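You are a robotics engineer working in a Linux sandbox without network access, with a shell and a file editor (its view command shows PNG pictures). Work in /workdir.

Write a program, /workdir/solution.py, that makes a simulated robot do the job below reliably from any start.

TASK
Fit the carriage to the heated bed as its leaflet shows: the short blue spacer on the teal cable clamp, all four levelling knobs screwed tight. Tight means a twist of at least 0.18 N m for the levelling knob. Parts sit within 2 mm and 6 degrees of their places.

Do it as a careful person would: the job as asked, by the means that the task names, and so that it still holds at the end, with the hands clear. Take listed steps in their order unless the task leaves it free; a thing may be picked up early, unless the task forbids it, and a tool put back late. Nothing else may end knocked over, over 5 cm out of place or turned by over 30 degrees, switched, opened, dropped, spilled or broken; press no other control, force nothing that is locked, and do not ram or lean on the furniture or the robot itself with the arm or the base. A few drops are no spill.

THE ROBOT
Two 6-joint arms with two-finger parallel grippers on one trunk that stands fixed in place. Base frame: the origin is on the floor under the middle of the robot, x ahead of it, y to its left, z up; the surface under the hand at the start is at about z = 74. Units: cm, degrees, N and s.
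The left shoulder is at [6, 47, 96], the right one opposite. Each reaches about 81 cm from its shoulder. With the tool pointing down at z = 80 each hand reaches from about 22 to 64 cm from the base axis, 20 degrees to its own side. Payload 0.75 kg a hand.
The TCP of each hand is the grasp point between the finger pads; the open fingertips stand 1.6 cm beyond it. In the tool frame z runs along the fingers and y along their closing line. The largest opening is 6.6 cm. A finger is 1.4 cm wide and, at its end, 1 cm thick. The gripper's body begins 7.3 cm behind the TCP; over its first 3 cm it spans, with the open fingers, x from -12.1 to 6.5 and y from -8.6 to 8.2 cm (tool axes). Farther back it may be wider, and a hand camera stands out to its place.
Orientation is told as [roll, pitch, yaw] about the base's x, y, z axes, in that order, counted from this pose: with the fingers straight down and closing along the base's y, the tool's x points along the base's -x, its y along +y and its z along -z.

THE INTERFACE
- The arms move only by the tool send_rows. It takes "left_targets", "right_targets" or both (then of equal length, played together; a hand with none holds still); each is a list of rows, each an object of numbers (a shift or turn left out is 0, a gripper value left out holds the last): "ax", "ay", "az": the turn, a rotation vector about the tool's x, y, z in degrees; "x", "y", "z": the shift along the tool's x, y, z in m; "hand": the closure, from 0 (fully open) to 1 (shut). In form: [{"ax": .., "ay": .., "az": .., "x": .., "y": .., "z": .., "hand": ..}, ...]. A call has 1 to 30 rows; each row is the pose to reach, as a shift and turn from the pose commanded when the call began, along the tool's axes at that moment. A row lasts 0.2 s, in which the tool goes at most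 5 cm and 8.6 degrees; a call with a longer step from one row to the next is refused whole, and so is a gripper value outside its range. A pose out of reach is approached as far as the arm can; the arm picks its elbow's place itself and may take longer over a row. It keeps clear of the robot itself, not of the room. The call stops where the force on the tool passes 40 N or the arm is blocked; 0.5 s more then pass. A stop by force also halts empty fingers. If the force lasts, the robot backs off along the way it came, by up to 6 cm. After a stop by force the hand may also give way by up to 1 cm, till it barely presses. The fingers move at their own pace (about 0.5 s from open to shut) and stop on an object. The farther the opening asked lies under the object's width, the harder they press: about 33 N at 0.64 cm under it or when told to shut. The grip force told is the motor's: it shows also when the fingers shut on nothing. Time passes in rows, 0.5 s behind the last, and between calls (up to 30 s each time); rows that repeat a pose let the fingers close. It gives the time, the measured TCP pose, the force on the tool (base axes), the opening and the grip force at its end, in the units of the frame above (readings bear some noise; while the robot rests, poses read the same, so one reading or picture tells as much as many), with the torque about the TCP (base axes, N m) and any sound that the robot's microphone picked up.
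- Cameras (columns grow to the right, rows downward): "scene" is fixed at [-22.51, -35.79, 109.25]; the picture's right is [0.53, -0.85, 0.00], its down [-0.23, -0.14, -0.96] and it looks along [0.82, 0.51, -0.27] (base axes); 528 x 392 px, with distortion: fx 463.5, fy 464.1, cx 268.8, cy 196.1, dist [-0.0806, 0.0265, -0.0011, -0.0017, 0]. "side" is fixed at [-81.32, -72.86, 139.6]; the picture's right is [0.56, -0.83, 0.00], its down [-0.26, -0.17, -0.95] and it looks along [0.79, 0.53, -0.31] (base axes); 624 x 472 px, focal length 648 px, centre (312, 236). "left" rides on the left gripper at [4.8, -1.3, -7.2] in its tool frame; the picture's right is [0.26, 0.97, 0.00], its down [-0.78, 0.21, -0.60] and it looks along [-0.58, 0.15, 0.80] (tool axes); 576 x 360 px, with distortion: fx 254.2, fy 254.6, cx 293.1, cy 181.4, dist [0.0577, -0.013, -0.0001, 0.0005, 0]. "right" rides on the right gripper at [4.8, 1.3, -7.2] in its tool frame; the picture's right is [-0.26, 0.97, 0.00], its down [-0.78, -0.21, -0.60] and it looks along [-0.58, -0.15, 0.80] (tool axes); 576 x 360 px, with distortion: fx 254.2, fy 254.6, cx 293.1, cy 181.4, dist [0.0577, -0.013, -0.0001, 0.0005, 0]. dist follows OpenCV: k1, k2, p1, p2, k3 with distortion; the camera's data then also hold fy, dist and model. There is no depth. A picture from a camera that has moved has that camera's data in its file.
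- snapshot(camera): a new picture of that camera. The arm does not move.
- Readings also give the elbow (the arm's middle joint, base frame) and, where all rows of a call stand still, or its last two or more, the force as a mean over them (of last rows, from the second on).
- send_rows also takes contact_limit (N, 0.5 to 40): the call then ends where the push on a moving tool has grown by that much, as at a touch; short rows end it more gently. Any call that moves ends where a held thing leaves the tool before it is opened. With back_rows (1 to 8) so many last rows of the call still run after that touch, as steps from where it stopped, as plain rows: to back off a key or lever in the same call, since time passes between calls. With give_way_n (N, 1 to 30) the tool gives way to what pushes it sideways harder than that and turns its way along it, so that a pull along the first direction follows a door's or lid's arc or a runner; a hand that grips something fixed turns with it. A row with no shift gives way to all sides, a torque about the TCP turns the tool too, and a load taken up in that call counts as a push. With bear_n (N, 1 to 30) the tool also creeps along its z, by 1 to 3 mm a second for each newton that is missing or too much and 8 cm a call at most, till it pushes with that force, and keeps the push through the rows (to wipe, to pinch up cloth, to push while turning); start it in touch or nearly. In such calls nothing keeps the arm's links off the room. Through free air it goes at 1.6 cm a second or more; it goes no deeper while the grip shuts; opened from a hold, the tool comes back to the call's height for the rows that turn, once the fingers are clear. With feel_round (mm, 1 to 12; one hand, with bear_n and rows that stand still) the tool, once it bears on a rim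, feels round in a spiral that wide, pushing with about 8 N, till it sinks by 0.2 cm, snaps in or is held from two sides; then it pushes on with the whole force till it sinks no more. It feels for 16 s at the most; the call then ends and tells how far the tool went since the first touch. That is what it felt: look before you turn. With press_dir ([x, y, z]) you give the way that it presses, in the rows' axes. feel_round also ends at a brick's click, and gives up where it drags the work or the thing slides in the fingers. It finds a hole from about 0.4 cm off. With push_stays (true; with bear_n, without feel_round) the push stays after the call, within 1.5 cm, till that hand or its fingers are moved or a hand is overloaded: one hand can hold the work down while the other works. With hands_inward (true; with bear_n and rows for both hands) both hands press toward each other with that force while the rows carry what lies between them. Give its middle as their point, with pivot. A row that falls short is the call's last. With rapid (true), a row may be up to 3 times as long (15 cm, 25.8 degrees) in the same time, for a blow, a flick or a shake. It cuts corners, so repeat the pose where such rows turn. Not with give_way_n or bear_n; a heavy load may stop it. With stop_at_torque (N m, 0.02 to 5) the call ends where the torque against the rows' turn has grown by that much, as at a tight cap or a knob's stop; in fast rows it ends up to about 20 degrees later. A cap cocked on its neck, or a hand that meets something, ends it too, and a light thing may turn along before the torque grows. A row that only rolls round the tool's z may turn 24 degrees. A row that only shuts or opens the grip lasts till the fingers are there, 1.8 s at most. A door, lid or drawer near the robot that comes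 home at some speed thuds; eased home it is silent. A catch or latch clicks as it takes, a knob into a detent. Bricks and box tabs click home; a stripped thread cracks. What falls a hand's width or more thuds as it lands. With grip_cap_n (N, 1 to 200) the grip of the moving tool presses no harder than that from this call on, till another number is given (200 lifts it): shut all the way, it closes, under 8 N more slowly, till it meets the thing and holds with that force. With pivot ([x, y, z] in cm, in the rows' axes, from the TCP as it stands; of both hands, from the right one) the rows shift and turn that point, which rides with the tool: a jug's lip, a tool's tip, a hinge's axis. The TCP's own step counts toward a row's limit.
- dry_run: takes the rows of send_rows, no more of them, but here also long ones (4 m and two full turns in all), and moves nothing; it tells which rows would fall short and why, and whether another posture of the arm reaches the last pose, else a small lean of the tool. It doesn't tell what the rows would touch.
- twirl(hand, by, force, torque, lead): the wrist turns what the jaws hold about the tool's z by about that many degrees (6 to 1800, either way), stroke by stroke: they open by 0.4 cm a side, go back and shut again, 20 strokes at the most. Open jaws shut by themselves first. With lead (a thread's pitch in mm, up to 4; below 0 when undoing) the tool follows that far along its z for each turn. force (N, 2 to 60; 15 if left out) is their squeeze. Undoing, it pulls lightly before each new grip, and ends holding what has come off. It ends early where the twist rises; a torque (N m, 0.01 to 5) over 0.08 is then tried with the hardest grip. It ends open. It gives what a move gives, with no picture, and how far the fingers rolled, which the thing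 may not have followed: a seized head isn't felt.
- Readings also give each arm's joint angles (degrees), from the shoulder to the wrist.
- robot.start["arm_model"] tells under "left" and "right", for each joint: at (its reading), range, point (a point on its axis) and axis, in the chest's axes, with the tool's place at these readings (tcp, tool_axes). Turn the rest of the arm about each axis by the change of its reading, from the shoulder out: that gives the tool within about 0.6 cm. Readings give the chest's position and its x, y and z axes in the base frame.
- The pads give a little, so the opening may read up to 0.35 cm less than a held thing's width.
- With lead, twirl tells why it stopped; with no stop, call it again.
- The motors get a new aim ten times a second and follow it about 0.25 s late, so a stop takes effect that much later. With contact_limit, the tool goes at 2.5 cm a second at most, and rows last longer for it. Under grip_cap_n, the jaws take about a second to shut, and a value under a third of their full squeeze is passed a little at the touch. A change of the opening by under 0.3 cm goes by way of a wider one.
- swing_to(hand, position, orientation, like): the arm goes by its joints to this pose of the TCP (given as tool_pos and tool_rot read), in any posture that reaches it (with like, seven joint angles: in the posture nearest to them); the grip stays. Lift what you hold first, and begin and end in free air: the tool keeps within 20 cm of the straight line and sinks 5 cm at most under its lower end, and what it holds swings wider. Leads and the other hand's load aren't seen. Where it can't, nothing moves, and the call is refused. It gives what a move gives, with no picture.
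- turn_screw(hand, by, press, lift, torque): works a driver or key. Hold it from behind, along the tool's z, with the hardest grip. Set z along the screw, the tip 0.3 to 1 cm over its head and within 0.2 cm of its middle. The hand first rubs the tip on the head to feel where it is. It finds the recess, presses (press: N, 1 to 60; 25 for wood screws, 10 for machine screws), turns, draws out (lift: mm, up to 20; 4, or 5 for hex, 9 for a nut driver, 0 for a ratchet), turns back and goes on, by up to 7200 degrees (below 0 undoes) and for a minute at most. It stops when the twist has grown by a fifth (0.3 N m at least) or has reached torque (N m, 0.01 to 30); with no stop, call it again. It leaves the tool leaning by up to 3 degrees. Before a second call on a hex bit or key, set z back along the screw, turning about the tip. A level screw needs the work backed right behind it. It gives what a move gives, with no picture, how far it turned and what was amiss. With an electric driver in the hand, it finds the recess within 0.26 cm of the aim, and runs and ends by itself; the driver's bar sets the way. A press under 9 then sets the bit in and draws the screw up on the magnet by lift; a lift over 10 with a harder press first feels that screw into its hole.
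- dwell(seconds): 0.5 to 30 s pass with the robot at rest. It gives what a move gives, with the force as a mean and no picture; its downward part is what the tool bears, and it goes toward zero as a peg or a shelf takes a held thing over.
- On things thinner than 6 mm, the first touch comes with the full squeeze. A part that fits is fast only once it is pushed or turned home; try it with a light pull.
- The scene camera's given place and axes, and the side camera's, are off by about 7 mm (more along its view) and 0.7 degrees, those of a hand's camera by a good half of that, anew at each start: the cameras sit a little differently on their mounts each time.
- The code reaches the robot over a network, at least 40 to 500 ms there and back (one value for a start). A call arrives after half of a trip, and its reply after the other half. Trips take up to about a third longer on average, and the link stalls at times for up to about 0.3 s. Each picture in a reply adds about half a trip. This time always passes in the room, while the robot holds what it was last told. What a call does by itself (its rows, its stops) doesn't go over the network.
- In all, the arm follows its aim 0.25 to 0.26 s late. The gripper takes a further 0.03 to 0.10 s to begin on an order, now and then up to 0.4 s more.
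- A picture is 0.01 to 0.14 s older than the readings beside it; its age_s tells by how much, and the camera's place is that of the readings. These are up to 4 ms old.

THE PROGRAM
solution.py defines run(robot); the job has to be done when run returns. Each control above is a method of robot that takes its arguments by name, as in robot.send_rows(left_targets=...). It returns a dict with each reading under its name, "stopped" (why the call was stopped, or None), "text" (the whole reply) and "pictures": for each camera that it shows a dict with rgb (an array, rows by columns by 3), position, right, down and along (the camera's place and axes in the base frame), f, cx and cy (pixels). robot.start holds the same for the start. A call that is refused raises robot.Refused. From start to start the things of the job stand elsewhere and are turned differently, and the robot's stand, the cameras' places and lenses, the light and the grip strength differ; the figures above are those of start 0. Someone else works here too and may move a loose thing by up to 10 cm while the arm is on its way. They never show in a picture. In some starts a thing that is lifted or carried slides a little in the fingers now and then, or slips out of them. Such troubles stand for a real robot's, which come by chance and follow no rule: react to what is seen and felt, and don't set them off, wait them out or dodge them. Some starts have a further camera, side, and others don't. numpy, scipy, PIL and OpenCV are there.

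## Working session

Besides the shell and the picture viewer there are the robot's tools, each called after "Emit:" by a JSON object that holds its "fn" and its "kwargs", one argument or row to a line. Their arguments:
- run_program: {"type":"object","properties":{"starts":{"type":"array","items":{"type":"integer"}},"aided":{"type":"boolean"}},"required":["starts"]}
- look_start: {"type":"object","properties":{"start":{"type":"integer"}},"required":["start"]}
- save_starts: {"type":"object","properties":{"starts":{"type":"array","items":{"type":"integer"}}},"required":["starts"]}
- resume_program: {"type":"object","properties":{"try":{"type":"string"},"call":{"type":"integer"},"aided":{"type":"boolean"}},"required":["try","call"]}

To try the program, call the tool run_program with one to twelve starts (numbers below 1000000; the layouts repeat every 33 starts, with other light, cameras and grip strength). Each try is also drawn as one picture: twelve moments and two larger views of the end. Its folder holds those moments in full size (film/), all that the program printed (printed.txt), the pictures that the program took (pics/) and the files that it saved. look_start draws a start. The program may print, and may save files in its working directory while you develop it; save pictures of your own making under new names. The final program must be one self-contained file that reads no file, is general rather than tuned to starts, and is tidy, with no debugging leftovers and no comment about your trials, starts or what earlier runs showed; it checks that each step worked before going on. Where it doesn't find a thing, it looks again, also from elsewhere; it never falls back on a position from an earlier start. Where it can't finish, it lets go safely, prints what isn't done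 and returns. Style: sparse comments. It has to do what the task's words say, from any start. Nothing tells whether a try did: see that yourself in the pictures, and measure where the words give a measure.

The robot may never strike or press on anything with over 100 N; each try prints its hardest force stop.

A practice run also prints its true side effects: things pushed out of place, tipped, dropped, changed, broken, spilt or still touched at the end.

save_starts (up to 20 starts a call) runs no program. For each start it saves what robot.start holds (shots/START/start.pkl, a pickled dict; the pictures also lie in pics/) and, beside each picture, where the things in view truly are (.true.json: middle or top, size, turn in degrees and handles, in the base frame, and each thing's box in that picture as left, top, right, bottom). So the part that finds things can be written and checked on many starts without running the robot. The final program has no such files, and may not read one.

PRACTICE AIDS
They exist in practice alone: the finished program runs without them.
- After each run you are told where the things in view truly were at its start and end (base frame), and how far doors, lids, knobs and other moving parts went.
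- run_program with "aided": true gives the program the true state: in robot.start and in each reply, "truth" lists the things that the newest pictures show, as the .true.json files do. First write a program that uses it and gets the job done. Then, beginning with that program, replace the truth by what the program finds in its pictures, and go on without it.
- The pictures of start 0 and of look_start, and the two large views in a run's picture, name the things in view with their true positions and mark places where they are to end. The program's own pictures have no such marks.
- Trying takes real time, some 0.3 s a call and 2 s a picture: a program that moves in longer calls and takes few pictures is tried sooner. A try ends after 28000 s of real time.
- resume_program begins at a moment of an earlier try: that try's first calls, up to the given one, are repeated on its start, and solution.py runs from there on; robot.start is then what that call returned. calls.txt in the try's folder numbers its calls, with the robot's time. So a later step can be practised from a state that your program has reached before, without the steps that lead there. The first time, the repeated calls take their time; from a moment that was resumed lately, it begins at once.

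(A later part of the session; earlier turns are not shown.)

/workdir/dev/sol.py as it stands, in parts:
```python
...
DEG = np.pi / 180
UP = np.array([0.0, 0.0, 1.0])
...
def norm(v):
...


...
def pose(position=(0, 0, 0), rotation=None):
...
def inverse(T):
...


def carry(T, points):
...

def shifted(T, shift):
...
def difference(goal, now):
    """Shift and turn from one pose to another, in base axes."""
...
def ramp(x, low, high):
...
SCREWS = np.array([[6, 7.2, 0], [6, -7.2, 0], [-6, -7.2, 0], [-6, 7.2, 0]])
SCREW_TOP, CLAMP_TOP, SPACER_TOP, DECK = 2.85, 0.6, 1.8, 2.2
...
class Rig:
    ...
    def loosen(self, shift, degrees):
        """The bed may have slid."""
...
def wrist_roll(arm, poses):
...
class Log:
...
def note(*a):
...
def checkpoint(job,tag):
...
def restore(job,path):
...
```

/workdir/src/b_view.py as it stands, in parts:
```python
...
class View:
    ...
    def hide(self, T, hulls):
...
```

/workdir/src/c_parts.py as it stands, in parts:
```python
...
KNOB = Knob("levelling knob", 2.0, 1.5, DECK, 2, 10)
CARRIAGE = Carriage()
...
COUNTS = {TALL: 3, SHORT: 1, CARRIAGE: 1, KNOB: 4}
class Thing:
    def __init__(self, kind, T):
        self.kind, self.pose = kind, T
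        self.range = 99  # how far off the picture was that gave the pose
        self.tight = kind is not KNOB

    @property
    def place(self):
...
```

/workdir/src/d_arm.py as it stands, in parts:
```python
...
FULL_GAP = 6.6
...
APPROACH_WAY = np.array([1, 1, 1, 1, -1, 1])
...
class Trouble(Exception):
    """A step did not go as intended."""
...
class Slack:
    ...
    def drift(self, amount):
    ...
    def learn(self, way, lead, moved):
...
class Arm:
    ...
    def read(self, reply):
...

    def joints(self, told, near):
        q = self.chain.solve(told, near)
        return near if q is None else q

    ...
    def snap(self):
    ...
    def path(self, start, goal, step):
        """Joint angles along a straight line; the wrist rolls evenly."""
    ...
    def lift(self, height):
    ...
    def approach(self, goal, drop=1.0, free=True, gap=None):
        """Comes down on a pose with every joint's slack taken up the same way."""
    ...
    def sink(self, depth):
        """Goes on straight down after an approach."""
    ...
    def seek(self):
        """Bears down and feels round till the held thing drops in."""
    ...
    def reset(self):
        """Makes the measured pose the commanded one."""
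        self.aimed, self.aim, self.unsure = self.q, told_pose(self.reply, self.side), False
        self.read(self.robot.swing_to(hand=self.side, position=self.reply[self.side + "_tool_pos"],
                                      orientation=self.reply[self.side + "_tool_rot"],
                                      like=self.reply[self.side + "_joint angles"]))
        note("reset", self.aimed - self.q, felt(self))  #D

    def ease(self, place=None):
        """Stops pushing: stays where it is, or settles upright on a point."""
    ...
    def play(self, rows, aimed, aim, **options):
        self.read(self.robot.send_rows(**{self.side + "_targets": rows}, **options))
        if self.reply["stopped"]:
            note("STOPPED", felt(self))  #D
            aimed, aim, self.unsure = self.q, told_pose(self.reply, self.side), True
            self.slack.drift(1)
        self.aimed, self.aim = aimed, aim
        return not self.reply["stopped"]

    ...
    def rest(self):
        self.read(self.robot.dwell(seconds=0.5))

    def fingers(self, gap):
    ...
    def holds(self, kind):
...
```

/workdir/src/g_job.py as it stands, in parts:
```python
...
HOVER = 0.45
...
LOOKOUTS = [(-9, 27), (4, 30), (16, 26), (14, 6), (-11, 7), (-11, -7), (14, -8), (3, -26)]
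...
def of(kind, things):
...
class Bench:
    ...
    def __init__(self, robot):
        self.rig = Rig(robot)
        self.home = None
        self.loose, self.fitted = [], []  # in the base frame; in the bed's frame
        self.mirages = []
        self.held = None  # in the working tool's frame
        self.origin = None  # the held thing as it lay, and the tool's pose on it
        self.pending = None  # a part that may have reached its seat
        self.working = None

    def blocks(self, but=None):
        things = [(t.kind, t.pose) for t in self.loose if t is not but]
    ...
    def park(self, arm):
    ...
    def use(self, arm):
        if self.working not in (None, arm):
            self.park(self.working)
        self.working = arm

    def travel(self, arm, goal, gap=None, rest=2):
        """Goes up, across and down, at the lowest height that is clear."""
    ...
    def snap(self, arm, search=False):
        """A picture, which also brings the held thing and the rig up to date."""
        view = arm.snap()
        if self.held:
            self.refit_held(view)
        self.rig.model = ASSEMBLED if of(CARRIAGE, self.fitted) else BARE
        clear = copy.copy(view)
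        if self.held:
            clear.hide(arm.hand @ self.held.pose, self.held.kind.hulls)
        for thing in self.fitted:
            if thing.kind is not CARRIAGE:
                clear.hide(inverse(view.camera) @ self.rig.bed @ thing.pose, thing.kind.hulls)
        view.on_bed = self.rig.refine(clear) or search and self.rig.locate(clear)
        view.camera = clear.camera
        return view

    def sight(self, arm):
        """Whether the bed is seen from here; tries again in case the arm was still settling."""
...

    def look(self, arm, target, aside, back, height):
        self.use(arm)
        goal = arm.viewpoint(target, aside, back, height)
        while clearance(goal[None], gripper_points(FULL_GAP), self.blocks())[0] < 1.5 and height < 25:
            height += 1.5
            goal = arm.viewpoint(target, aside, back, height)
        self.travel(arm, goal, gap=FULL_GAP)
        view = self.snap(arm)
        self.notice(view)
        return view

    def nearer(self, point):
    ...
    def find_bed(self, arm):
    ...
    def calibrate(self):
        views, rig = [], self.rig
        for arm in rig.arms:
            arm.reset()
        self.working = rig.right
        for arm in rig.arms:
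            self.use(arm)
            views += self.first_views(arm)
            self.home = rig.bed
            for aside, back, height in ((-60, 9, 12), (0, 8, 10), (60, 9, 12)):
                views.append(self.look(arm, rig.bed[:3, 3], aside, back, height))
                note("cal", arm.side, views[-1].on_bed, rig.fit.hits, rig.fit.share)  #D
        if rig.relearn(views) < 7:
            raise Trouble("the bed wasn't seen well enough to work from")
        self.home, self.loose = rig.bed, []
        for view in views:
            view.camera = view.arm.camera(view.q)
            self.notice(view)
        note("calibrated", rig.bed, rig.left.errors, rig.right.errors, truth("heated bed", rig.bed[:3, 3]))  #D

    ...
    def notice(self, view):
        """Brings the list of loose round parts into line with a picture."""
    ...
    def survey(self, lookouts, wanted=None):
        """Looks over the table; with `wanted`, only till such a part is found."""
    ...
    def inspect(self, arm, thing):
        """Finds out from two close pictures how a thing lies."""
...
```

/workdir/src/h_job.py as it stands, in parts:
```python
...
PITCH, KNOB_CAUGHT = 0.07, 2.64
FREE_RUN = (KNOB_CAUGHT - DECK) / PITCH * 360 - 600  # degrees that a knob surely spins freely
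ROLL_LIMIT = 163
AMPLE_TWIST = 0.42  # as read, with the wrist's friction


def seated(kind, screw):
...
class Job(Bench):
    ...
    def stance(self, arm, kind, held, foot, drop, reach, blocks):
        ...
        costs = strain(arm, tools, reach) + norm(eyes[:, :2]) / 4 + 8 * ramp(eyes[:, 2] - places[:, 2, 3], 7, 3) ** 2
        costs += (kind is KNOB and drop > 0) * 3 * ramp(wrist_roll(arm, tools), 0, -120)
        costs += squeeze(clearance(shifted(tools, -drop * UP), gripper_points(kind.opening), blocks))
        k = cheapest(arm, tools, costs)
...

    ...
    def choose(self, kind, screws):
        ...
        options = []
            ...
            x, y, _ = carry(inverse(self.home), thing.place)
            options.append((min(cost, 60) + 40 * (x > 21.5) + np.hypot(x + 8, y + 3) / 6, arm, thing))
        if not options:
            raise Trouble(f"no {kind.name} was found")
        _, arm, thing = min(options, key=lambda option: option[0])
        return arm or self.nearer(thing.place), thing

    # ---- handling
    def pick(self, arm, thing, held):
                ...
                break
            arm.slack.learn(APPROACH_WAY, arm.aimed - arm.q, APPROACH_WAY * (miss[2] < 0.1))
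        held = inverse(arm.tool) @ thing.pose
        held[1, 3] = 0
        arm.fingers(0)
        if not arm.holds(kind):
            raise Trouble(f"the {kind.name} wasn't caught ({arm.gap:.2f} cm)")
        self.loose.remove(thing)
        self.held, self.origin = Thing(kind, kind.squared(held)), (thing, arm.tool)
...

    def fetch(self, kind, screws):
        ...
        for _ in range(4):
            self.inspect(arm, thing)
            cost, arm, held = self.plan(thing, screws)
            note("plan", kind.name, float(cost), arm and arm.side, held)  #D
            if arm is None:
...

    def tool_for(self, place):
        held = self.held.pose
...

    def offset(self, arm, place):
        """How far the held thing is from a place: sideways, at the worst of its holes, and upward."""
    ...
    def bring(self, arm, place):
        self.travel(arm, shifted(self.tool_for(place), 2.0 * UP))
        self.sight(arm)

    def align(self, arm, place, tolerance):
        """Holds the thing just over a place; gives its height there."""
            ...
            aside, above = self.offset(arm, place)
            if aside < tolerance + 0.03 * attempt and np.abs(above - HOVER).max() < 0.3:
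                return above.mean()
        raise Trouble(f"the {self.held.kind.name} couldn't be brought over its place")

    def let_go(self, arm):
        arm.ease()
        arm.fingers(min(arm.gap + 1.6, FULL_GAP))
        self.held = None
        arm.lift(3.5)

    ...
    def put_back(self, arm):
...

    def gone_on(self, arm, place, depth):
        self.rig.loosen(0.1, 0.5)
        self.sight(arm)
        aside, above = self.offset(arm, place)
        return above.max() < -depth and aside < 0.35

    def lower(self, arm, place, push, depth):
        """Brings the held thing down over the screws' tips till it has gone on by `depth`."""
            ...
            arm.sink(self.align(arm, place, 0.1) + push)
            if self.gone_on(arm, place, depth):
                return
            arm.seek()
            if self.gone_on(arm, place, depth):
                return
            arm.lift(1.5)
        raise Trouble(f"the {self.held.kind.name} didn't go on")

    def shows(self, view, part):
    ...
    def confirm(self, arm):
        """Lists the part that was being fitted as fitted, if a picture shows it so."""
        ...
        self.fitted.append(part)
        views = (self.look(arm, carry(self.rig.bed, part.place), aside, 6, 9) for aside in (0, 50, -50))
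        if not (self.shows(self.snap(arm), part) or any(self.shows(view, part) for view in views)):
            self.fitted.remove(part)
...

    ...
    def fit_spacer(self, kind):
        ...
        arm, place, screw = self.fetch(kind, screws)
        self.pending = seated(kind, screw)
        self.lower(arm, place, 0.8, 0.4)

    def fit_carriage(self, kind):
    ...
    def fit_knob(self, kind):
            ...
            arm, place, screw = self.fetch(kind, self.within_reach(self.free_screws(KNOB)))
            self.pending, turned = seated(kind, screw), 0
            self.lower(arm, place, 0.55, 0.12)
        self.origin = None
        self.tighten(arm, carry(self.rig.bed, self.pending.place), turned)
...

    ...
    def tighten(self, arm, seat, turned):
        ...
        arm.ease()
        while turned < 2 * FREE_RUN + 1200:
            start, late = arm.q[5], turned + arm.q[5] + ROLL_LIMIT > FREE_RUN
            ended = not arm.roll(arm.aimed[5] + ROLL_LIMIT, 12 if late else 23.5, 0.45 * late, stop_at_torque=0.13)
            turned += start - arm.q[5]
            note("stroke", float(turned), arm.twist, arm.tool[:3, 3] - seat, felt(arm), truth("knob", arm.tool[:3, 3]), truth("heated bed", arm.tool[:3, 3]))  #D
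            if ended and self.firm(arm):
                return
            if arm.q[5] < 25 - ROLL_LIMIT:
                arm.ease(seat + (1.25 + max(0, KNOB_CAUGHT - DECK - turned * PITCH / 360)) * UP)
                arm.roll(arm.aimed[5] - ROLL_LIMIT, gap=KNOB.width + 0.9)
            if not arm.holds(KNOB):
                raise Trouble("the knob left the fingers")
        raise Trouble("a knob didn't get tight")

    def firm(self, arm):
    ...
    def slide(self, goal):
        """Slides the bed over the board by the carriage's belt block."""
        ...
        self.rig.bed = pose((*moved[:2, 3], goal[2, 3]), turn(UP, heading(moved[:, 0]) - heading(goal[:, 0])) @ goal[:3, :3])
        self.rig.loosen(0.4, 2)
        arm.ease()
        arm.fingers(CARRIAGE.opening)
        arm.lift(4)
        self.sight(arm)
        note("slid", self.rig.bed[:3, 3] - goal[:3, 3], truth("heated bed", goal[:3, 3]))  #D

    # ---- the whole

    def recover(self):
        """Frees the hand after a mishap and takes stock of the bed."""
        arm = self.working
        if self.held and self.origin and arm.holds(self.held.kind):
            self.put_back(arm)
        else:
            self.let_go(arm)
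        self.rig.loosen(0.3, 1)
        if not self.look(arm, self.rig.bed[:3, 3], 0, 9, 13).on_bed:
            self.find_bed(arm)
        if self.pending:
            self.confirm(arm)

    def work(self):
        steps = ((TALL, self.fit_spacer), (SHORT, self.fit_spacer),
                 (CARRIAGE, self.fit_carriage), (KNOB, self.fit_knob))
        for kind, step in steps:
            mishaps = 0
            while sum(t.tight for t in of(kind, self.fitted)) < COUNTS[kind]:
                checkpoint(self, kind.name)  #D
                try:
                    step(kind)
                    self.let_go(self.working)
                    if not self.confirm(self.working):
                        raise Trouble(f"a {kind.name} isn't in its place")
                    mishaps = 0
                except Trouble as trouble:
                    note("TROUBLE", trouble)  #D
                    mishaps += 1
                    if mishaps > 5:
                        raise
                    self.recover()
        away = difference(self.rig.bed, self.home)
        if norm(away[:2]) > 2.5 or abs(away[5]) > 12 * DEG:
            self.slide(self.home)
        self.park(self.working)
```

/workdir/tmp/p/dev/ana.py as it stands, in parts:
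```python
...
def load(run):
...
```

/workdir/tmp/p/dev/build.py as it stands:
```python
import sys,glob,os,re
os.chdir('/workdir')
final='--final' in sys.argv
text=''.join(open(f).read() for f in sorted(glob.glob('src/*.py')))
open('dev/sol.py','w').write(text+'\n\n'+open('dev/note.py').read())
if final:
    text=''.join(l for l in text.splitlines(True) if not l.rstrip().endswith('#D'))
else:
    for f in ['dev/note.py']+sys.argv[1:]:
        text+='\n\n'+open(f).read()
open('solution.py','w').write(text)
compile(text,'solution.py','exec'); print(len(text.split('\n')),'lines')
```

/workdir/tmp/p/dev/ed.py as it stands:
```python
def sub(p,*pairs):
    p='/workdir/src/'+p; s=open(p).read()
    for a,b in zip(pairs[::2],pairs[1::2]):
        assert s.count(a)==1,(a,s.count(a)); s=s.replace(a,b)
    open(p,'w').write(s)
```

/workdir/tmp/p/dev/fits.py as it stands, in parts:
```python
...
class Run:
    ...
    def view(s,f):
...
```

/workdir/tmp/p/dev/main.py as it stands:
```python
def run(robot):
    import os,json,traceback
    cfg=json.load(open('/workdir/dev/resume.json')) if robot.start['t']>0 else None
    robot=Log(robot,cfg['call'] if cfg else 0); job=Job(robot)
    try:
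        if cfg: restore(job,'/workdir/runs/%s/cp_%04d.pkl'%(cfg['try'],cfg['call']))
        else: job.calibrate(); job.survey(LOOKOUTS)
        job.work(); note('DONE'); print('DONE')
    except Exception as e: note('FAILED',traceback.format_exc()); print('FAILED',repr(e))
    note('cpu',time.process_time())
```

```bash
cd /workdir && cat > tmp/e1.py <<'EOF'
import sys; sys.path.insert(0,'/workdir/dev')
from ed import sub
sub('d_arm.py',
'''    def joints(self, told, near):''','''    def call(self, control, **arguments):
        try:
            self.read(control(**arguments))
        except self.robot.Refused as refusal:
            raise Trouble(f"a move was refused: {refusal}") from refusal

    def joints(self, told, near):''',
'''        self.read(self.robot.swing_to(hand=self.side, position=self.reply[self.side + "_tool_pos"],
                                      orientation=self.reply[self.side + "_tool_rot"],
                                      like=self.reply[self.side + "_joint angles"]))
''','''        self.call(self.robot.swing_to, hand=self.side, position=self.reply[self.side + "_tool_pos"],
                  orientation=self.reply[self.side + "_tool_rot"], like=self.reply[self.side + "_joint angles"])
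''',
'''        self.read(self.robot.send_rows(**{self.side + "_targets": rows}, **options))''',
'''        self.call(self.robot.send_rows, **{self.side + "_targets": rows}, **options)''',
'''        self.read(self.robot.dwell(seconds=0.5))''','''        self.call(self.robot.dwell, seconds=0.5)''')
sub('c_parts.py',
'''        self.tight = kind is not KNOB
''','''        self.tight = kind is not KNOB
        self.tries = 0
''')
sub('g_job.py',
'''    def look(self, arm, target, aside, back, height):''','''    def look(self, arm, target, aside, back, height, search=False):''',
'''        view = self.snap(arm)
        self.notice(view)
        return view
''','''        view = self.snap(arm, search)
        self.notice(view)
        return view
''',
'''        for thing in self.fitted:
            if thing.kind is not CARRIAGE:
                clear.hide(inverse(view.camera) @ self.rig.bed @ thing.pose, thing.kind.hulls)
''','''        for thing in self.fitted:
            if thing.kind is not CARRIAGE:
                clear.hide(inverse(view.camera) @ self.rig.bed @ thing.pose, thing.kind.hulls)
''')
sub('h_job.py',
'''        costs += (kind is KNOB and drop > 0) * 3 * ramp(wrist_roll(arm, tools), 0, -120)
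''','''        if kind is KNOB and drop > 0:
            roll = wrist_roll(arm, tools)
            costs += np.where(roll < -20, np.inf, 2 * ramp(roll, 60, -20))
''',
'''            options.append((min(cost, 60) + 40 * (x > 21.5) + np.hypot(x + 8, y + 3) / 6, arm, thing))
''','''            cost = min(cost, 60) + 40 * (x > 21.5) + np.hypot(x + 8, y + 3) / 6 + 25 * thing.tries
            options.append((cost, arm, thing))
''',
'''        return arm or self.nearer(thing.place), thing
''','''        thing.tries += 1
        return arm or self.nearer(thing.place), thing
''',
'''            arm.slack.learn(APPROACH_WAY, arm.aimed''','''            arm.slack.drift(1)
            arm.slack.learn(APPROACH_WAY, arm.aimed''',
'''            self.inspect(arm, thing)
''','''            self.inspect(arm, thing)
            self.leave_if_on_screw(thing)
''',
'''    def tool_for(self, place):''','''    def leave_if_on_screw(self, thing):
        aside = norm((SCREWS - carry(inverse(self.rig.bed), thing.place))[:, :2])
        if thing.kind is not CARRIAGE and aside.min() < 0.4 and thing.pose[2, 2] > 0.99:
            self.pending = seated(thing.kind, aside.argmin())
            self.loose.remove(thing)
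            raise Trouble(f"the {thing.kind.name} is on a screw already")

    def tool_for(self, place):''',
'''        self.travel(arm, shifted(self.tool_for(place), 2.0 * UP))
        self.sight(arm)
''','''        for last in (False, True):
            self.travel(arm, shifted(self.tool_for(place), 2.3 * UP), rest=0)
            arm.approach(shifted(self.tool_for(place), 1.3 * UP))
            if self.sight(arm) or last:
                return
            self.find_bed(arm)
''',
'''            if aside < tolerance + 0.03 * attempt and np.abs(above - HOVER).max() < 0.3:
                return above.mean()
''','''            touching = above.max() < 0.05
            if aside < tolerance + 0.03 * attempt + 0.1 * touching and above.max() < HOVER + 0.35:
                return max(above.mean(), 0)
''',
'''    def gone_on(self, arm, place, depth):
        self.rig.loosen(0.1, 0.5)
        self.sight(arm)
        aside, above = self.offset(arm, place)
        return above.max() < -depth and aside < 0.35
''','''    def lies(self, arm, place, within, below):
        """Whether the held thing, pressed down, is centred on a place and no higher than `below`."""
        self.rig.loosen(0.1, 0.5)
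        within += 0.15 * (not self.sight(arm))
        aside, above = self.offset(arm, place)
        return aside < within and above.max() < below
''',
'''            if self.gone_on(arm, place, depth):
                return
            arm.seek()
            if self.gone_on(arm, place, depth):
                return
            arm.lift(1.5)
        raise Trouble(f"the {self.held.kind.name} didn't go on")
''','''            if self.lies(arm, place, 0.55, -depth):
                return
            arm.seek()
            if self.lies(arm, place, 0.55, -depth):
                return
            arm.lift(2)
        raise Trouble(f"the {self.held.kind.name} didn't go on")

    def start_thread(self, arm, place):
        """Presses the held knob on its screw's tip and gives it a first turn; tells how far."""
        self.bring(arm, place)
        for _ in range(4):
            arm.sink(self.align(arm, place, 0.1) + 0.55)
            if self.lies(arm, place, 0.22, 0.25):
                start = arm.q[5]
                arm.roll(arm.aimed[5] + ROLL_LIMIT)
                if self.lies(arm, place, 0.35, 0.25):
                    return start - arm.q[5]
                arm.ease()
                arm.roll(arm.aimed[5] - ROLL_LIMIT)
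            arm.lift(2)
        raise Trouble("the knob didn't take the thread")
''',
'''        views = (self.look(arm, carry(self.rig.bed, part.place), aside, 6, 9) for aside in (0, 50, -50))
''','''        views = (self.look(arm, carry(self.rig.bed, part.place), *way, search=True) for way in CLOSE_LOOKS)
''',
'''AMPLE_TWIST = 0.42  # as read, with the wrist's friction
''','''AMPLE_TWIST = 0.42  # as read, with the wrist's friction
CLOSE_LOOKS = ((0, 6, 9), (0, 9, 14), (50, 6, 9), (-50, 6, 9))
''',
'''            self.pending, turned = seated(kind, screw), 0
            self.lower(arm, place, 0.55, 0.12)
''','''            self.pending = seated(kind, screw)
            turned = self.start_thread(arm, place)
''',
'''        arm.ease()
        while turned < 2 * FREE_RUN + 1200:
''','''        while turned < 2 * FREE_RUN + 1200:
            if arm.q[5] < 25 - ROLL_LIMIT:
                arm.ease(seat + (1.25 + max(0, KNOB_CAUGHT - DECK - turned * PITCH / 360)) * UP)
                arm.roll(arm.aimed[5] - ROLL_LIMIT, gap=KNOB.width + 0.9)
            if not arm.holds(KNOB):
                raise Trouble("the knob left the fingers")
''',
'''                return
            if arm.q[5] < 25 - ROLL_LIMIT:
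                arm.ease(seat + (1.25 + max(0, KNOB_CAUGHT - DECK - turned * PITCH / 360)) * UP)
                arm.roll(arm.aimed[5] - ROLL_LIMIT, gap=KNOB.width + 0.9)
            if not arm.holds(KNOB):
                raise Trouble("the knob left the fingers")
''','''                return
''',
'''        arm.fingers(0)
        self.fitted.remove(knob)
''','''        arm.fingers(0)
        arm.ease()
        self.fitted.remove(knob)
''',
'''        self.rig.loosen(0.4, 2)
        arm.ease()
        arm.fingers(CARRIAGE.opening)
        arm.lift(4)
        self.sight(arm)
''','''        self.rig.loosen(0.4, 2)
        arm.ease()
        arm.fingers(CARRIAGE.opening)
        arm.lift(4)
        if not self.sight(arm):
            self.find_bed(arm)
''')
s=open('/workdir/src/h_job.py').read()
i=s.index("    # ---- the whole")
s=s[:i]+'''    # ---- the whole

    def free_hand(self):
        arm = self.working
        if self.held and self.origin and arm.holds(self.held.kind):
            self.put_back(arm)
        else:
            self.let_go(arm)

    def recover(self):
        """Frees the hand after a mishap and takes stock of the bed."""
        self.free_hand()
        self.rig.loosen(0.3, 1)
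        if self.pending:
            self.confirm(self.working)
        if not self.look(self.working, self.rig.bed[:3, 3], 0, 9, 13).on_bed:
            self.find_bed(self.working)

    def to_do(self):
        """The kinds of part still to be fitted, in the leaflet's order."""
        return [kind for kind, count in COUNTS.items() if sum(t.tight for t in of(kind, self.fitted)) < count]

    def next_step(self):
        """Fits one part, or at the end puts the bed back in its place; False when all is done."""
        away = difference(self.rig.bed, self.home)
        if self.to_do():
            kind = self.to_do()[0]
            checkpoint(self, kind.name)  #D
            {CARRIAGE: self.fit_carriage, KNOB: self.fit_knob}.get(kind, self.fit_spacer)(kind)
            self.let_go(self.working)
            if not self.confirm(self.working):
                raise Trouble(f"a {kind.name} isn't in its place")
        elif norm(away[:2]) > 3 or abs(away[5]) > 15 * DEG:
            self.slide(self.home)
        else:
            return False
        return True

    def work(self):
        mishaps = 0
        for _ in range(60):
            try:
                if mishaps:
                    self.recover()
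                if not self.next_step():
                    return
                mishaps = 0
            except Trouble as trouble:
                note("TROUBLE", trouble)  #D
                mishaps += 1
                if mishaps > 7:
                    raise
        raise Trouble("too much went wrong")

    def withdraw(self):
        """Ends with empty hands, clear of the work."""
        if self.held or self.working.gap < FULL_GAP - 0.3:
            self.free_hand()
        self.park(self.working)
'''
open('/workdir/src/h_job.py','w').write(s)
open('/workdir/src/i_run.py','w').write('''

def run(robot):
    job = Job(robot)
    try:
        job.calibrate()
        job.survey(LOOKOUTS)
        job.work()
    except Trouble as trouble:
        print(f"Stopped: {trouble}.")
    try:
        job.withdraw()
    except Trouble as trouble:
        print(f"The hands may not be clear: {trouble}.")
    left = ", ".join(kind.name for kind in job.to_do())
    print(f"Not done: {left}." if left else "The carriage is fitted and all four knobs are tight.")
''')
open('/workdir/dev/main.py','w').write('''plain_run=run
def run(robot):
    import os,json,traceback
    cfg=json.load(open('/workdir/dev/resume.json')) if robot.start['t']>0 else None
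    robot=Log(robot,cfg['call'] if cfg else 0)
    try:
        if cfg:
            job=Job(robot); restore(job,'/workdir/runs/%s/cp_%04d.pkl'%(cfg['try'],cfg['call'])); job.work(); job.withdraw()
        else: plain_run(robot)
        note('END')
    except Exception as e: note('FAILED',traceback.format_exc()); print('FAILED',repr(e))
    note('cpu',time.process_time())
''')
EOF
python3 tmp/e1.py && python3 dev/build.py dev/main.py && cat tmp/plan.py
```

```text
2025 lines
import sys,json,glob; sys.path.insert(0,'/workdir/dev')
from replay import *
def layout(s):
    st=pickle.load(open(f'/workdir/shots/{s}/start.pkl','rb')); job=Job(Fake(st)); th={}
    for f in glob.glob(f'/workdir/shots/{s}/pics/*.true.json'):
        for t in json.load(open(f))['things']: th[(t['name'],tuple(t['centre']))]=t
    T=list(th.values()); b=[t for t in T if t['name']=='heated bed'][0]['centre']
    job.home=job.rig.bed=pose((b[0]-.4,b[1],75.3))
    for t in T:
        k={'tall spacer':TALL,'short spacer':SHORT,'levelling knob':KNOB,'bed carriage':CARRIAGE}.get(t['name'])
        if k is CARRIAGE: job.loose.append(Thing(k,pose(np.array(t['centre'])+.2*UP,turn(UP,t['yaw']-90))))
        elif k: job.loose.append(Thing(k,k.settled(pose(t['centre'],turn((0,1,0),t['tilt']*np.sign(t['centre'][0]-b[0]))))))
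    job.working=job.rig.right
    return job
if __name__=='__main__':
  for s in map(int,sys.argv[1:]):
    job=layout(s); t0=time.time(); out=[]
    def slide(goal): out.append('SLIDE%s'%(goal[:2,3]-job.home[:2,3])); job.rig.bed=goal
    job.slide=slide
    for kind in (TALL,TALL,TALL,SHORT,CARRIAGE,KNOB,KNOB,KNOB,KNOB):
        screws=job.within_reach(job.free_screws(KNOB)) if kind is KNOB else [k for k in job.free_screws(TALL,SHORT) if (k==0)==(kind is SHORT)]
        arm,thing=job.choose(kind,screws); txt=kind.name[0].upper()+str((thing.place-job.home[:3,3])[:2].round())
        for n in range(3):
            cost,arm,held=job.plan(thing,screws)
            if arm is None: txt+=' NOPLAN'; screw=screws[0] if screws else 0; job.loose.remove(thing); break
            job.working=arm; job.loose.remove(thing)
            c,place,screw=job.destination(arm,kind,kind.squared(held),screws,job.blocks())
            txt+=' %s%.0f(%.0f)>%s'%(arm.side[0],lean_of(held),cost,screw if place is not None else 'NOPLACE')
            if screw is not None: break
            thing=Thing(kind,pose(carry(job.rig.bed,job.stage()+kind.height/2*UP))); job.loose.append(thing)
        job.fitted.append(Thing(kind,ON_SCREWS if kind is CARRIAGE else pose(SCREWS[screw]+(2.95 if kind is KNOB else 1.8-kind.height/2)*UP)))
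        out.append(txt)
    print(s,job.home[:2,3],' | '.join(out),'%.0fs'%(time.time()-t0),flush=True)
```

```bash
cd /workdir && python3 - <<'EOF'
import sys; sys.path.insert(0,'/workdir/dev')
from ed import sub
sub('g_job.py','''        self.working = None

''','''        self.working = self.rig.right

''','''        if self.working not in (None, arm):''','''        if self.working is not arm:''','''        self.working = rig.right
''','')
EOF
python3 dev/build.py dev/main.py && (python3 tmp/plan.py $(seq 0 2 32) > tmp/planA.txt 2>&1 & python3 tmp/plan.py $(seq 1 2 31) > tmp/planB.txt 2>&1; wait); cat tmp/planA.txt tmp/planB.txt | sort -n | sed 's/\. / /g; s/\.\]/]/g; s/  */ /g; s/\[ /[/g' | cut -c1-330
```

```text
2024 lines
0 [46.5 5.5] T[6 13] l-0(4)>3 | T[12 2] l26(7)>2 | T[18 13] l32(9)>1 | S[8 24] l10(2)>0 | C[-6 -21] r-34(11)>0 | L[-10 30] l-0(3)>3 | L[2 33] l-0(5)>0 | SLIDE[-2 2] | L[10 30] l-0(5)>2 | SLIDE[-8 -3.5] | L[24 27] l26(18)>None r-0(7)>1 9s
1 [41.5 0.5] T[12 -3] r26(5)>1 | T[16 -6] r26(7)>3 | T[-15 26] l130(31)>None r-0(4)>2 | S[9 23] l10(4)>0 | C[1 -31] r-10(5)>0 | L[-1 17] l-0(4)>3 | L[1 30] l-0(3)>0 | L[-14 17] l-10(16)>None r-0(5)>2 | L[17 5] l26(21)>None r-0(10)>1 10s
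2 [51.5 0.5] T[-15 12] l-0(4)>3 | T[7 28] l-32(10)>2 | T[17 27] l26(18)>None r26(10)>1 | S[13 -9] r38(23)>None l26(9)>0 | C[2 -26] NOPLAN | SLIDE[-5.5 -9 ] | L[-4 13] l-26(18)>None r-0(4)>2 | L[-13 20] l-26(20)>None r-0(5)>3 | L[-5 32] l-26(20)>None r-0(6)>1 | SLIDE[-11.5 -1 ] | L[13 32] l10(18)>None l-0(3)>0 11s
3 [41.5 5.5] T[2 20] l-0(4)>3 | T[15 1] l26(5)>1 | T[15 -7] r-32(13)>2 | S[10 26] l-0(3)>0 | C[-6 -24] r-28(7)>0 | L[-8 17] l-0(3)>0 | L[13 17] l-0(1)>3 | L[18 23] l-0(6)>2 | SLIDE[-3.5 -3 ] | L[-14 17] l-10(16)>None r-0(8)>1 9s
4 [46.5 5.5] T[14 31] l-0(4)>3 | T[13 5] l26(6)>2 | T[-16 8] l-50(27)>None l32(9)>1 | S[-8 33] l10(2)>0 | C[-2 -24] r-34(11)>0 | L[-2 17] l-0(3)>3 | L[7 23] l-0(5)>0 | SLIDE[-2 2] | L[-14 21] l-0(8)>2 | SLIDE[-8 -3.5] | L[-14 30] l-26(17)>None r-0(7)>1 9s
5 [41.5 5.5] T[-6 18] l-0(4)>3 | T[9 32] l10(2)>2 | T[12 -14] r18(6)>1 | S[4 30] l-0(3)>0 | C[-8 -24] r-28(7)>0 | L[-13 16] l-0(3)>0 | L[-3 32] l-0(1)>3 | L[14 5] l18(16)>None l-0(5)>2 | SLIDE[-3.5 -3 ] | L[23 27] l18(16)>None r-0(8)>1 10s
6 [41.5 5.5] T[-12 2] r-10(3)>2 | T[-0 18] l-0(4)>3 | T[-5 22] l26(5)>1 | S[-2 30] l-0(1)>0 | C[9 -28] r-28(9)>0 | L[2 25] l-0(3)>0 | L[17 13] l10(15)>None l-0(1)>3 | L[15 -0] l26(18)>None l-0(5)>2 | SLIDE[-3.5 -3 ] | L[19 21] l-40(20)>None r-0(8)>1 9s
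7 [41.5 0.5] T[7 28] l-0(4)>3 | T[-2 34] l18(4)>2 | T[17 8] l32(10)>1 | S[13 10] l18(3)>0 | C[-2 -22] r-10(5)>0 | L[-4 23] l-0(4)>3 | L[-10 31] l-0(3)>0 | L[14 28] l-0(14)>None r-0(5)>2 | L[18 17] l18(18)>None r-0(10)>1 9s
8 [41.5 0.5] T[-15 19] l-0(4)>3 | T[12 14] l18(4)>2 | T[15 31] l32(10)>1 | S[5 20] l10(2)>0 | C[-3 -27] r-10(5)>0 | L[0 13] l-0(4)>3 | L[-7 20] l-0(3)>0 | L[9 30] l-0(14)>None r-0(5)>2 | L[29 23] l32(23)>None r-0(10)>1 9s
9 [41.5 0.5] T[-7 11] l-0(4)>3 | T[11 18] l18(4)>2 | T[13 5] l32(10)>1 | S[-15 33] l-10(3)>0 | C[-1 -25] r-10(5)>0 | L[5 25] l-0(4)>3 | L[-5 33] l-0(3)>0 | L[14 31] l-0(14)>None r-0(5)>2 | L[26 26] l26(20)>None r-0(10)>1 9s
10 [41.5 10.5] T[-0 17] l-0(3)>2 | T[-8 30] l-0(2)>3 | T[-15 32] l-122(31)>None l18(2)>1 | S[-15 19] l-0(1)>0 | C[9 -24] r-34(12)>0 | L[5 15] l-0(3)>0 | L[14 7] l-0(3)>3 | L[0 31] l-0(3)>2 | SLIDE[-2.5 2.5] | L[7 29] l-0(4)>1 6s
11 [46.5 0.5] T[-15 -3] r-0(2)>2 | T[-7 32] l-0(4)>3 | T[16 -10] r32(11)>1 | S[-0 19] l18(6)>0 | C[11 -26] r20(9)>0 | L[7 14] l-0(4)>3 | SLIDE[-6 -0.5] | L[-5 26] l-0(3)>0 | L[8 30] l-0(14)>None r-0(4)>2 | L[14 24] l10(17)>None r-0(7)>1 9s
12 [41.5 0.5] T[-2 18] l-0(4)>3 | T[7 32] l18(4)>2 | T[20 8] l32(13)>1 | S[13 33] l10(2)>0 | C[-2 -24] r-10(5)>0 | L[-13 -2] r-0(2)>2 | L[-9 30] l-0(4)>3 | L[15 24] l-0(3)>0 | L[-14 8] l-26(16)>None r-0(10)>1 9s
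13 [41.5 0.5] T[-6 21] l-0(4)>3 | T[13 17] l18(4)>2 | T[18 20] l32(10)>1 | S[15 28] l10(2)>0 | C[4 -24] r-10(5)>0 | L[0 27] l-0(4)>3 | L[-8 32] l-0(3)>0 | L[-15 12] l-10(16)>None r-0(5)>2 | L[6 30] l-0(16)>None r-0(10)>1 10s
14 [46.5 5.5] T[-10 12] l-0(4)>3 | T[1 30] l18(3)>2 | T[7 32] l32(9)>1 | S[6 12] l10(2)>0 | C[0 -21] r-34(11)>0 | L[-8 28] l-0(3)>3 | L[12 18] l-0(6)>0 | SLIDE[-2 2] | L[-14 21] l-0(8)>2 | SLIDE[-8 -3.5] | L[17 29] l10(15)>None r-0(7)>1 9s
15 [41.5 5.5] T[-12 -5] r-0(2)>2 | T[-13 6] l-0(4)>3 | T[-9 28] l26(5)>1 | S[-2 18] l-0(1)>0 | C[2 -31] r-28(7)>0 | L[12 26] l-0(3)>0 | L[-8 34] l-0(1)>3 | L[17 5] l26(17)>None l-0(5)>2 | SLIDE[-3.5 -3 ] | L[18 -2] l32(22)>None r-0(8)>1 9s
16 [41.5 0.5] T[4 17] l-0(4)>3 | T[11 13] l18(4)>2 | T[-5 30] l32(10)>1 | S[8 20] l10(2)>0 | C[8 -20] r-10(5)>0 | L[-13 -6] r-0(2)>2 | L[-13 22] l-0(4)>3 | L[14 22] l-0(3)>0 | L[11 33] l-0(14)>None r-0(10)>1 9s
17 [41.5 0.5] T[-12 11] r18(3)>1 | T[4 21] l-0(4)>3 | T[18 -9] r26(9)>2 | S[16 4] l26(9)>0 | C[7 -23] r-10(5)>0 | L[-4 13] l-0(4)>3 | L[7 29] l-0(3)>0 | L[-14 -3] l-10(16)>None r-0(5)>2 | L[15 29] l-0(16)>None r-0(10)>1 10s
18 [46.5 0.5] T[-16 24] l-0(4)>3 | T[6 29] l26(7)>2 | T[20 27] l18(18)>None r18(6)>1 | S[-6 21] l18(6)>0 | C[-1 -30] r-20(6)>0 | L[-12 16] l-0(3)>3 | SLIDE[-6 -0.5] | L[0 19] l-0(3)>0 | L[1 31] l-0(14)>None r-0(4)>2 | L[14 5] l32(23)>None r-0(7)>1 9s
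19 [41.5 0.5] T[14 -11] r18(3)>1 | T[4 19] l-0(4)>3 | T[1 29] l18(4)>2 | S[12 19] l10(2)>0 | C[10 -28] r-10(5)>0 | L[-2 23] l-0(4)>3 | L[-11 32] l-0(3)>0 | L[15 10] l18(16)>None r-0(5)>2 | L[14 31] l-0(16)>None r-0(10)>1 10s
20 [41.5 0.5] T[9 19] l-0(4)>3 | T[4 26] l18(4)>2 | T[20 14] l32(10)>1 | S[10 28] l10(2)>0 | C[-3 -23] r-10(5)>0 | L[-11 29] l-0(4)>3 | L[14 1] l32(20)>None l-0(3)>0 | L[19 24] l44(22)>None r-0(5)>2 | L[19 8] l58(31)>None r-0(10)>1 10s
21 [41.5 0.5] T[12 18] l-0(4)>3 | T[15 -6] r26(8)>1 | T[-16 8] l122(30)>None r-0(4)>2 | S[-8 13] l10(4)>0 | C[9 -20] r-10(5)>0 | L[6 13] l-0(4)>3 | L[-11 22] l-0(3)>0 | L[3 23] l-0(14)>None r-0(5)>2 | L[13 29] l-0(16)>None r-0(10)>1 9s
22 [41.5 5.5] T[14 8] l10(4)>2 | T[13 19] l-0(2)>3 | T[-12 28] l26(5)>1 | S[-15 14] l-0(1)>0 | C[9 -27] r-28(7)>0 | L[-13 8] l-0(3)>0 | L[1 30] l-0(1)>3 | L[-14 -4] l-26(16)>None l-0(5)>2 | SLIDE[-3.5 -3 ] | L[16 -8] r32(23)>None r-0(6)>1 9s
23 [41.5 0.5] T[7 26] l-0(4)>3 | T[12 28] l18(4)>2 | T[12 32] l32(10)>1 | S[-11 12] l10(2)>0 | C[-2 -31] r-10(5)>0 | L[-10 19] l-0(4)>3 | L[15 21] l-0(4)>0 | L[7 32] l-0(14)>None r-0(5)>2 | L[18 9] l26(20)>None r-0(10)>1 9s
24 [41.5 10.5] T[15 12] l-0(3)>2 | T[11 17] l-0(2)>3 | T[20 23] l18(2)>1 | S[18 3] l18(3)>0 | C[2 -32] r-34(12)>0 | L[-10 28] l-0(3)>0 | L[13 26] l-0(1)>3 | L[2 32] l-0(3)>2 | SLIDE[-2.5 2.5] | L[13 3] l10(15)>None l-0(4)>1 8s
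25 [41.5 0.5] T[-3 14] l-0(4)>3 | T[16 12] l18(4)>2 | T[3 26] l32(10)>1 | S[2 33] l10(2)>0 | C[-3 -23] r-10(5)>0 | L[-6 23] l-0(4)>3 | L[12 32] l-0(3)>0 | L[-14 17] l-32(16)>None r-0(5)>2 | L[15 1] l32(22)>None r-0(10)>1 9s
26 [41.5 0.5] T[2 16] l-0(4)>3 | T[16 25] l18(4)>2 | T[16 29] l32(10)>1 | S[10 26] l10(2)>0 | C[7 -24] r-10(5)>0 | L[-10 18] l-0(4)>3 | L[-7 29] l-0(3)>0 | L[4 32] l-0(14)>None r-0(5)>2 | L[15 4] l26(20)>None r-0(10)>1 9s
27 [41.5 0.5] T[14 27] l-0(4)>3 | T[20 24] l18(4)>2 | T[20 10] l32(11)>1 | S[-15 22] l130(27)>None l10(2)>0 | C[4 -25] r-10(5)>0 | L[-6 25] l-0(4)>3 | L[6 29] l-0(3)>0 | L[-14 32] l-26(16)>None r-0(5)>2 | L[16 -6] r26(19)>None r-0(8)>1 8s
28 [41.5 0.5] T[-11 14] l-0(4)>3 | T[-8 15] l18(4)>2 | T[-6 32] l32(10)>1 | S[-12 22] l10(2)>0 | C[4 -30] r-10(5)>0 | L[4 23] l-0(4)>3 | L[14 30] l-0(3)>0 | L[18 10] l26(18)>None r-0(5)>2 | L[17 -0] r38(24)>None r-0(8)>1 9s
29 [41.5 0.5] T[-15 17] l-0(4)>3 | T[4 25] l18(4)>2 | T[20 24] l32(10)>1 | S[-3 23] l10(2)>0 | C[-0 -26] r-10(5)>0 | L[6 16] l-0(4)>3 | L[-6 28] l-0(3)>0 | L[14 32] l-0(14)>None r-0(5)>2 | L[18 15] l18(18)>None r-0(10)>1 9s
30 [41.5 5.5] T[6 18] l-0(4)>3 | T[14 -10] r26(8)>1 | T[17 -3] l32(12)>2 | S[14 2] l18(3)>0 | C[3 -26] r-28(7)>0 | L[4 13] l-0(3)>0 | L[1 27] l-0(1)>3 | L[11 31] l-0(5)>2 | SLIDE[-2.5 -4 ] | L[-14 -5] l-26(16)>None r-0(7)>1 9s
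31 [46.5 5.5] T[-12 -2] r-10(2)>2 | T[-15 19] l10(9)>3 | T[-15 13] l-50(27)>None l32(9)>1 | S[18 26] l18(3)>0 | C[6 -29] r-34(11)>0 | L[-13 24] l-0(3)>3 | L[-8 32] l-0(5)>0 | SLIDE[-2 2] | L[0 -15] r-0(7)>2 | SLIDE[-8 -3.5] | L[9 31] l-0(16)>None r-0(7)>1 9s
32 [41.5 0.5] T[-6 27] l-0(4)>3 | T[1 32] l18(4)>2 | T[15 4] l32(10)>1 | S[10 30] l10(2)>0 | C[12 -25] r-10(5)>0 | L[-10 -16] r-0(2)>2 | L[-10 22] l-0(4)>3 | L[13 18] l-0(4)>0 | L[16 -2] r32(23)>None r-0(8)>1 9s
```

Emit:
{"fn": "run_program", "kwargs": {
  "starts": [7,1,0,25,10,3],
  "aided": true
}}

```text
start 7: the program ran to its end; ended at 1067 s after 489 calls; force stops 0; side effects: none; picture: runs/021_start7/film.png
truly, at the start (base frame, cm): tall spacer middle [48.2, 29.0, 75.7], turned -141.0 degrees; tall spacer middle [39.5, 34.3, 75.7], turned -125.0 degrees; tall spacer middle [58.1, 8.5, 75.7], turned -60.0 degrees; short spacer middle [54.2, 10.0, 75.4], turned 114.0 degrees; bed carriage middle [39.2, -21.1, 76.9], turned -101.0 degrees; levelling knob middle [31.7, 31.2, 75.5], turned 163.0 degrees; levelling knob middle [37.8, 23.9, 75.5], turned -111.0 degrees; levelling knob middle [59.8, 17.6, 75.5], turned 100.0 degrees; levelling knob middle [55.1, 28.3, 75.5], turned -177.0 degrees; heated bed middle [41.9, 0.5, 76.5], turned -90.0 degrees; heated bed kit board middle [44.0, 0.5, 74.9], turned -90.0 degrees; heated bed leaflet middle [73.7, -0.2, 87.3], turned -89.0 degrees
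truly, at the end (base frame, cm): tall spacer middle [36.5, 8.6, 76.2], turned 55.0 degrees; tall spacer middle [47.8, -6.3, 76.2], turned 161.0 degrees; tall spacer middle [35.8, -5.8, 76.2], turned -130.0 degrees; short spacer middle [48.4, 8.0, 76.5], turned 131.0 degrees; bed carriage middle [42.1, 1.1, 78.2], turned 87.0 degrees; levelling knob middle [48.4, 8.0, 78.2], turned -98.0 degrees; levelling knob middle [36.4, 8.6, 78.2], turned 33.0 degrees; levelling knob middle [47.8, -6.4, 78.2], turned 46.0 degrees; levelling knob middle [35.8, -5.8, 78.2], turned -60.0 degrees; heated bed middle [42.5, 1.1, 76.5], turned -93.0 degrees; heated bed kit board middle [44.1, 0.5, 74.9], turned -90.0 degrees
The carriage is fitted and all four knobs are tight.

start 1: the program ran to its end; ended at 1286 s after 515 calls; force stops 0; side effects: none; picture: runs/021_start1/film.png
truly, at the start (base frame, cm): tall spacer middle [26.1, 26.7, 74.8], turned -89.0 degrees; tall spacer middle [53.7, -2.4, 75.7], turned -128.0 degrees; tall spacer middle [57.1, -5.4, 75.7], turned -86.0 degrees; short spacer middle [50.6, 23.9, 75.4], turned -66.0 degrees; bed carriage middle [42.6, -30.8, 76.3], turned 157.0 degrees; levelling knob middle [40.7, 17.6, 75.5], turned -63.0 degrees; levelling knob middle [42.8, 30.6, 75.5], turned 179.0 degrees; levelling knob middle [27.0, 17.7, 74.9], turned -167.0 degrees; levelling knob middle [58.4, 5.6, 75.5], turned 16.0 degrees; heated bed middle [41.9, 0.5, 76.5], turned -90.0 degrees; heated bed kit board middle [44.0, 0.5, 74.9], turned -90.0 degrees
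truly, at the end (base frame, cm): tall spacer middle [37.6, 7.7, 76.2], turned 61.0 degrees; tall spacer middle [45.8, -9.1, 76.2], turned 154.0 degrees; tall spacer middle [34.2, -6.2, 76.2], turned 145.0 degrees; short spacer middle [49.2, 4.9, 76.5], turned -161.0 degrees; bed carriage middle [41.6, -0.7, 78.2], turned -104.0 degrees; levelling knob middle [49.3, 4.8, 78.2], turned 33.0 degrees; levelling knob middle [34.1, -6.2, 78.2], turned -78.0 degrees; levelling knob middle [37.6, 7.7, 78.2], turned -1.0 degrees; levelling knob middle [45.8, -9.1, 78.2], turned -122.0 degrees; heated bed middle [42.1, -0.8, 76.5], turned -104.0 degrees; heated bed kit board middle [44.1, 0.5, 74.9], turned -90.0 degrees
The carriage is fitted and all four knobs are tight.

start 0: the program ran to its end; ended at 1223 s after 487 calls; force stops 0; side effects: none; picture: runs/021_start0/film.png
truly, at the start (base frame, cm): tall spacer middle [64.5, 18.8, 75.7], turned 18.0 degrees; tall spacer middle [59.0, 7.3, 75.7], turned 90.0 degrees; tall spacer middle [52.0, 18.9, 75.7], turned 91.0 degrees; short spacer middle [55.0, 29.6, 75.4], turned -34.0 degrees; bed carriage middle [40.6, -15.4, 76.7], turned 117.0 degrees; levelling knob middle [48.8, 38.3, 75.5], turned 53.0 degrees; levelling knob middle [57.0, 35.1, 75.5], turned -138.0 degrees; levelling knob middle [70.0, 32.5, 74.8], turned -86.0 degrees; levelling knob middle [36.2, 35.1, 75.5], turned -125.0 degrees; heated bed middle [46.9, 5.5, 76.5], turned -90.0 degrees; heated bed kit board middle [49.0, 5.5, 74.9], turned -90.0 degrees
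truly, at the end (base frame, cm): tall spacer middle [51.7, -2.5, 76.2], turned -3.0 degrees; tall spacer middle [39.7, -2.1, 76.2], turned 35.0 degrees; tall spacer middle [40.1, 12.3, 76.2], turned -71.0 degrees; short spacer middle [52.1, 11.9, 76.5], turned -120.0 degrees; bed carriage middle [45.9, 4.9, 78.2], turned 88.0 degrees; levelling knob middle [39.7, -2.1, 78.2], turned -163.0 degrees; levelling knob middle [52.1, 11.9, 78.2], turned -5.0 degrees; levelling knob middle [51.7, -2.5, 78.2], turned 128.0 degrees; levelling knob middle [40.1, 12.3, 78.2], turned 9.0 degrees; heated bed middle [46.3, 4.9, 76.5], turned -92.0 degrees; heated bed kit board middle [49.1, 5.5, 74.9], turned -90.0 degrees
The carriage is fitted and all four knobs are tight.

start 25: the program ran to its end; ended at 1018 s after 438 calls; force stops 0; side effects: none; picture: runs/021_start25/film.png
truly, at the start (base frame, cm): tall spacer middle [38.2, 14.5, 75.7], turned -139.0 degrees; tall spacer middle [57.3, 12.6, 75.7], turned -72.0 degrees; tall spacer middle [44.7, 26.8, 75.7], turned -25.0 degrees; short spacer middle [43.7, 33.7, 75.4], turned 70.0 degrees; bed carriage middle [38.5, -22.2, 76.9], turned -113.0 degrees; levelling knob middle [27.3, 17.8, 75.2], turned 129.0 degrees; levelling knob middle [35.3, 23.6, 75.5], turned 59.0 degrees; levelling knob middle [53.6, 32.8, 75.5], turned -57.0 degrees; levelling knob middle [56.5, 1.5, 75.5], turned -26.0 degrees; heated bed middle [41.9, 0.5, 76.5], turned -90.0 degrees; heated bed kit board middle [44.0, 0.5, 74.9], turned -90.0 degrees
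truly, at the end (base frame, cm): tall spacer middle [36.4, 8.6, 76.2], turned 46.0 degrees; tall spacer middle [35.0, -5.6, 76.2], turned -124.0 degrees; tall spacer middle [47.0, -6.8, 76.2], turned 25.0 degrees; short spacer middle [48.3, 7.5, 76.5], turned -15.0 degrees; bed carriage middle [41.7, 0.9, 78.2], turned 85.0 degrees; levelling knob middle [36.4, 8.6, 78.2], turned 34.0 degrees; levelling knob middle [48.3, 7.5, 78.2], turned 156.0 degrees; levelling knob middle [35.0, -5.7, 78.2], turned 131.0 degrees; levelling knob middle [56.6, 1.4, 75.5], turned -26.0 degrees; heated bed middle [42.1, 0.9, 76.5], turned -95.0 degrees; heated bed kit board middle [44.1, 0.4, 74.9], turned -90.0 degrees
The carriage is fitted and all four knobs are tight.

start 10: the program ran to its end; ended at 1178 s after 469 calls; force stops 0; side effects: none; picture: runs/021_start10/film.png
truly, at the start (base frame, cm): tall spacer middle [33.1, 40.2, 75.7], turned 145.0 degrees; tall spacer middle [26.7, 42.4, 74.8], turned 88.0 degrees; tall spacer middle [41.0, 27.7, 75.7], turned -110.0 degrees; short spacer middle [26.2, 29.2, 74.6], turned -118.0 degrees; bed carriage middle [50.8, -13.1, 76.9], turned -14.0 degrees; levelling knob middle [41.7, 41.4, 75.5], turned -152.0 degrees; levelling knob middle [46.8, 25.7, 75.5], turned -145.0 degrees; levelling knob middle [55.3, 17.5, 75.5], turned 112.0 degrees; levelling knob middle [48.3, 39.6, 75.5], turned 171.0 degrees; heated bed middle [41.9, 10.5, 76.5], turned -90.0 degrees; heated bed kit board middle [44.0, 10.5, 74.9], turned -90.0 degrees
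truly, at the end (base frame, cm): tall spacer middle [33.9, 20.0, 76.2], turned -14.0 degrees; tall spacer middle [45.5, 5.3, 76.2], turned 125.0 degrees; tall spacer middle [33.5, 5.6, 76.2], turned -141.0 degrees; short spacer middle [45.9, 19.7, 76.5], turned -92.0 degrees; bed carriage middle [39.7, 12.6, 78.2], turned 89.0 degrees; levelling knob middle [33.9, 19.9, 78.2], turned -7.0 degrees; levelling knob middle [45.9, 19.7, 78.2], turned -51.0 degrees; levelling knob middle [45.5, 5.3, 78.2], turned 112.0 degrees; levelling knob middle [33.5, 5.5, 78.2], turned -54.0 degrees; heated bed middle [40.1, 12.6, 76.5], turned -91.0 degrees; heated bed kit board middle [44.1, 10.4, 74.9], turned -90.0 degrees
The carriage is fitted and all four knobs are tight.

start 3: the program ran to its end; ended at 1129 s after 529 calls; force stops 0; side effects: none; picture: runs/021_start3/film.png
truly, at the start (base frame, cm): tall spacer middle [43.5, 26.0, 75.7], turned 142.0 degrees; tall spacer middle [56.5, 6.3, 75.7], turned 132.0 degrees; tall spacer middle [56.5, -1.4, 75.7], turned -109.0 degrees; short spacer middle [52.0, 31.3, 75.4], turned 50.0 degrees; bed carriage middle [35.0, -18.4, 76.6], turned -115.0 degrees; levelling knob middle [59.7, 28.6, 75.5], turned -76.0 degrees; levelling knob middle [27.1, 22.6, 74.9], turned -120.0 degrees; levelling knob middle [54.6, 22.4, 75.5], turned 168.0 degrees; levelling knob middle [33.5, 22.2, 75.5], turned -11.0 degrees; heated bed middle [41.9, 5.5, 76.5], turned -90.0 degrees; heated bed kit board middle [44.0, 5.5, 74.9], turned -90.0 degrees
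truly, at the end (base frame, cm): tall spacer middle [35.7, 11.6, 76.2], turned -37.0 degrees; tall spacer middle [32.9, -2.4, 76.2], turned 34.0 degrees; tall spacer middle [44.7, -4.9, 76.2], turned -166.0 degrees; short spacer middle [47.4, 9.2, 76.5], turned -160.0 degrees; bed carriage middle [40.3, 3.4, 78.2], turned 78.0 degrees; levelling knob middle [44.6, -4.9, 78.2], turned -52.0 degrees; levelling knob middle [35.7, 11.6, 78.2], turned 164.0 degrees; levelling knob middle [32.9, -2.5, 78.2], turned -48.0 degrees; levelling knob middle [47.5, 9.2, 78.2], turned 82.0 degrees; heated bed middle [40.6, 3.3, 76.5], turned -102.0 degrees; heated bed kit board middle [44.1, 5.5, 74.9], turned -90.0 degrees
The carriage is fitted and all four knobs are tight.
```

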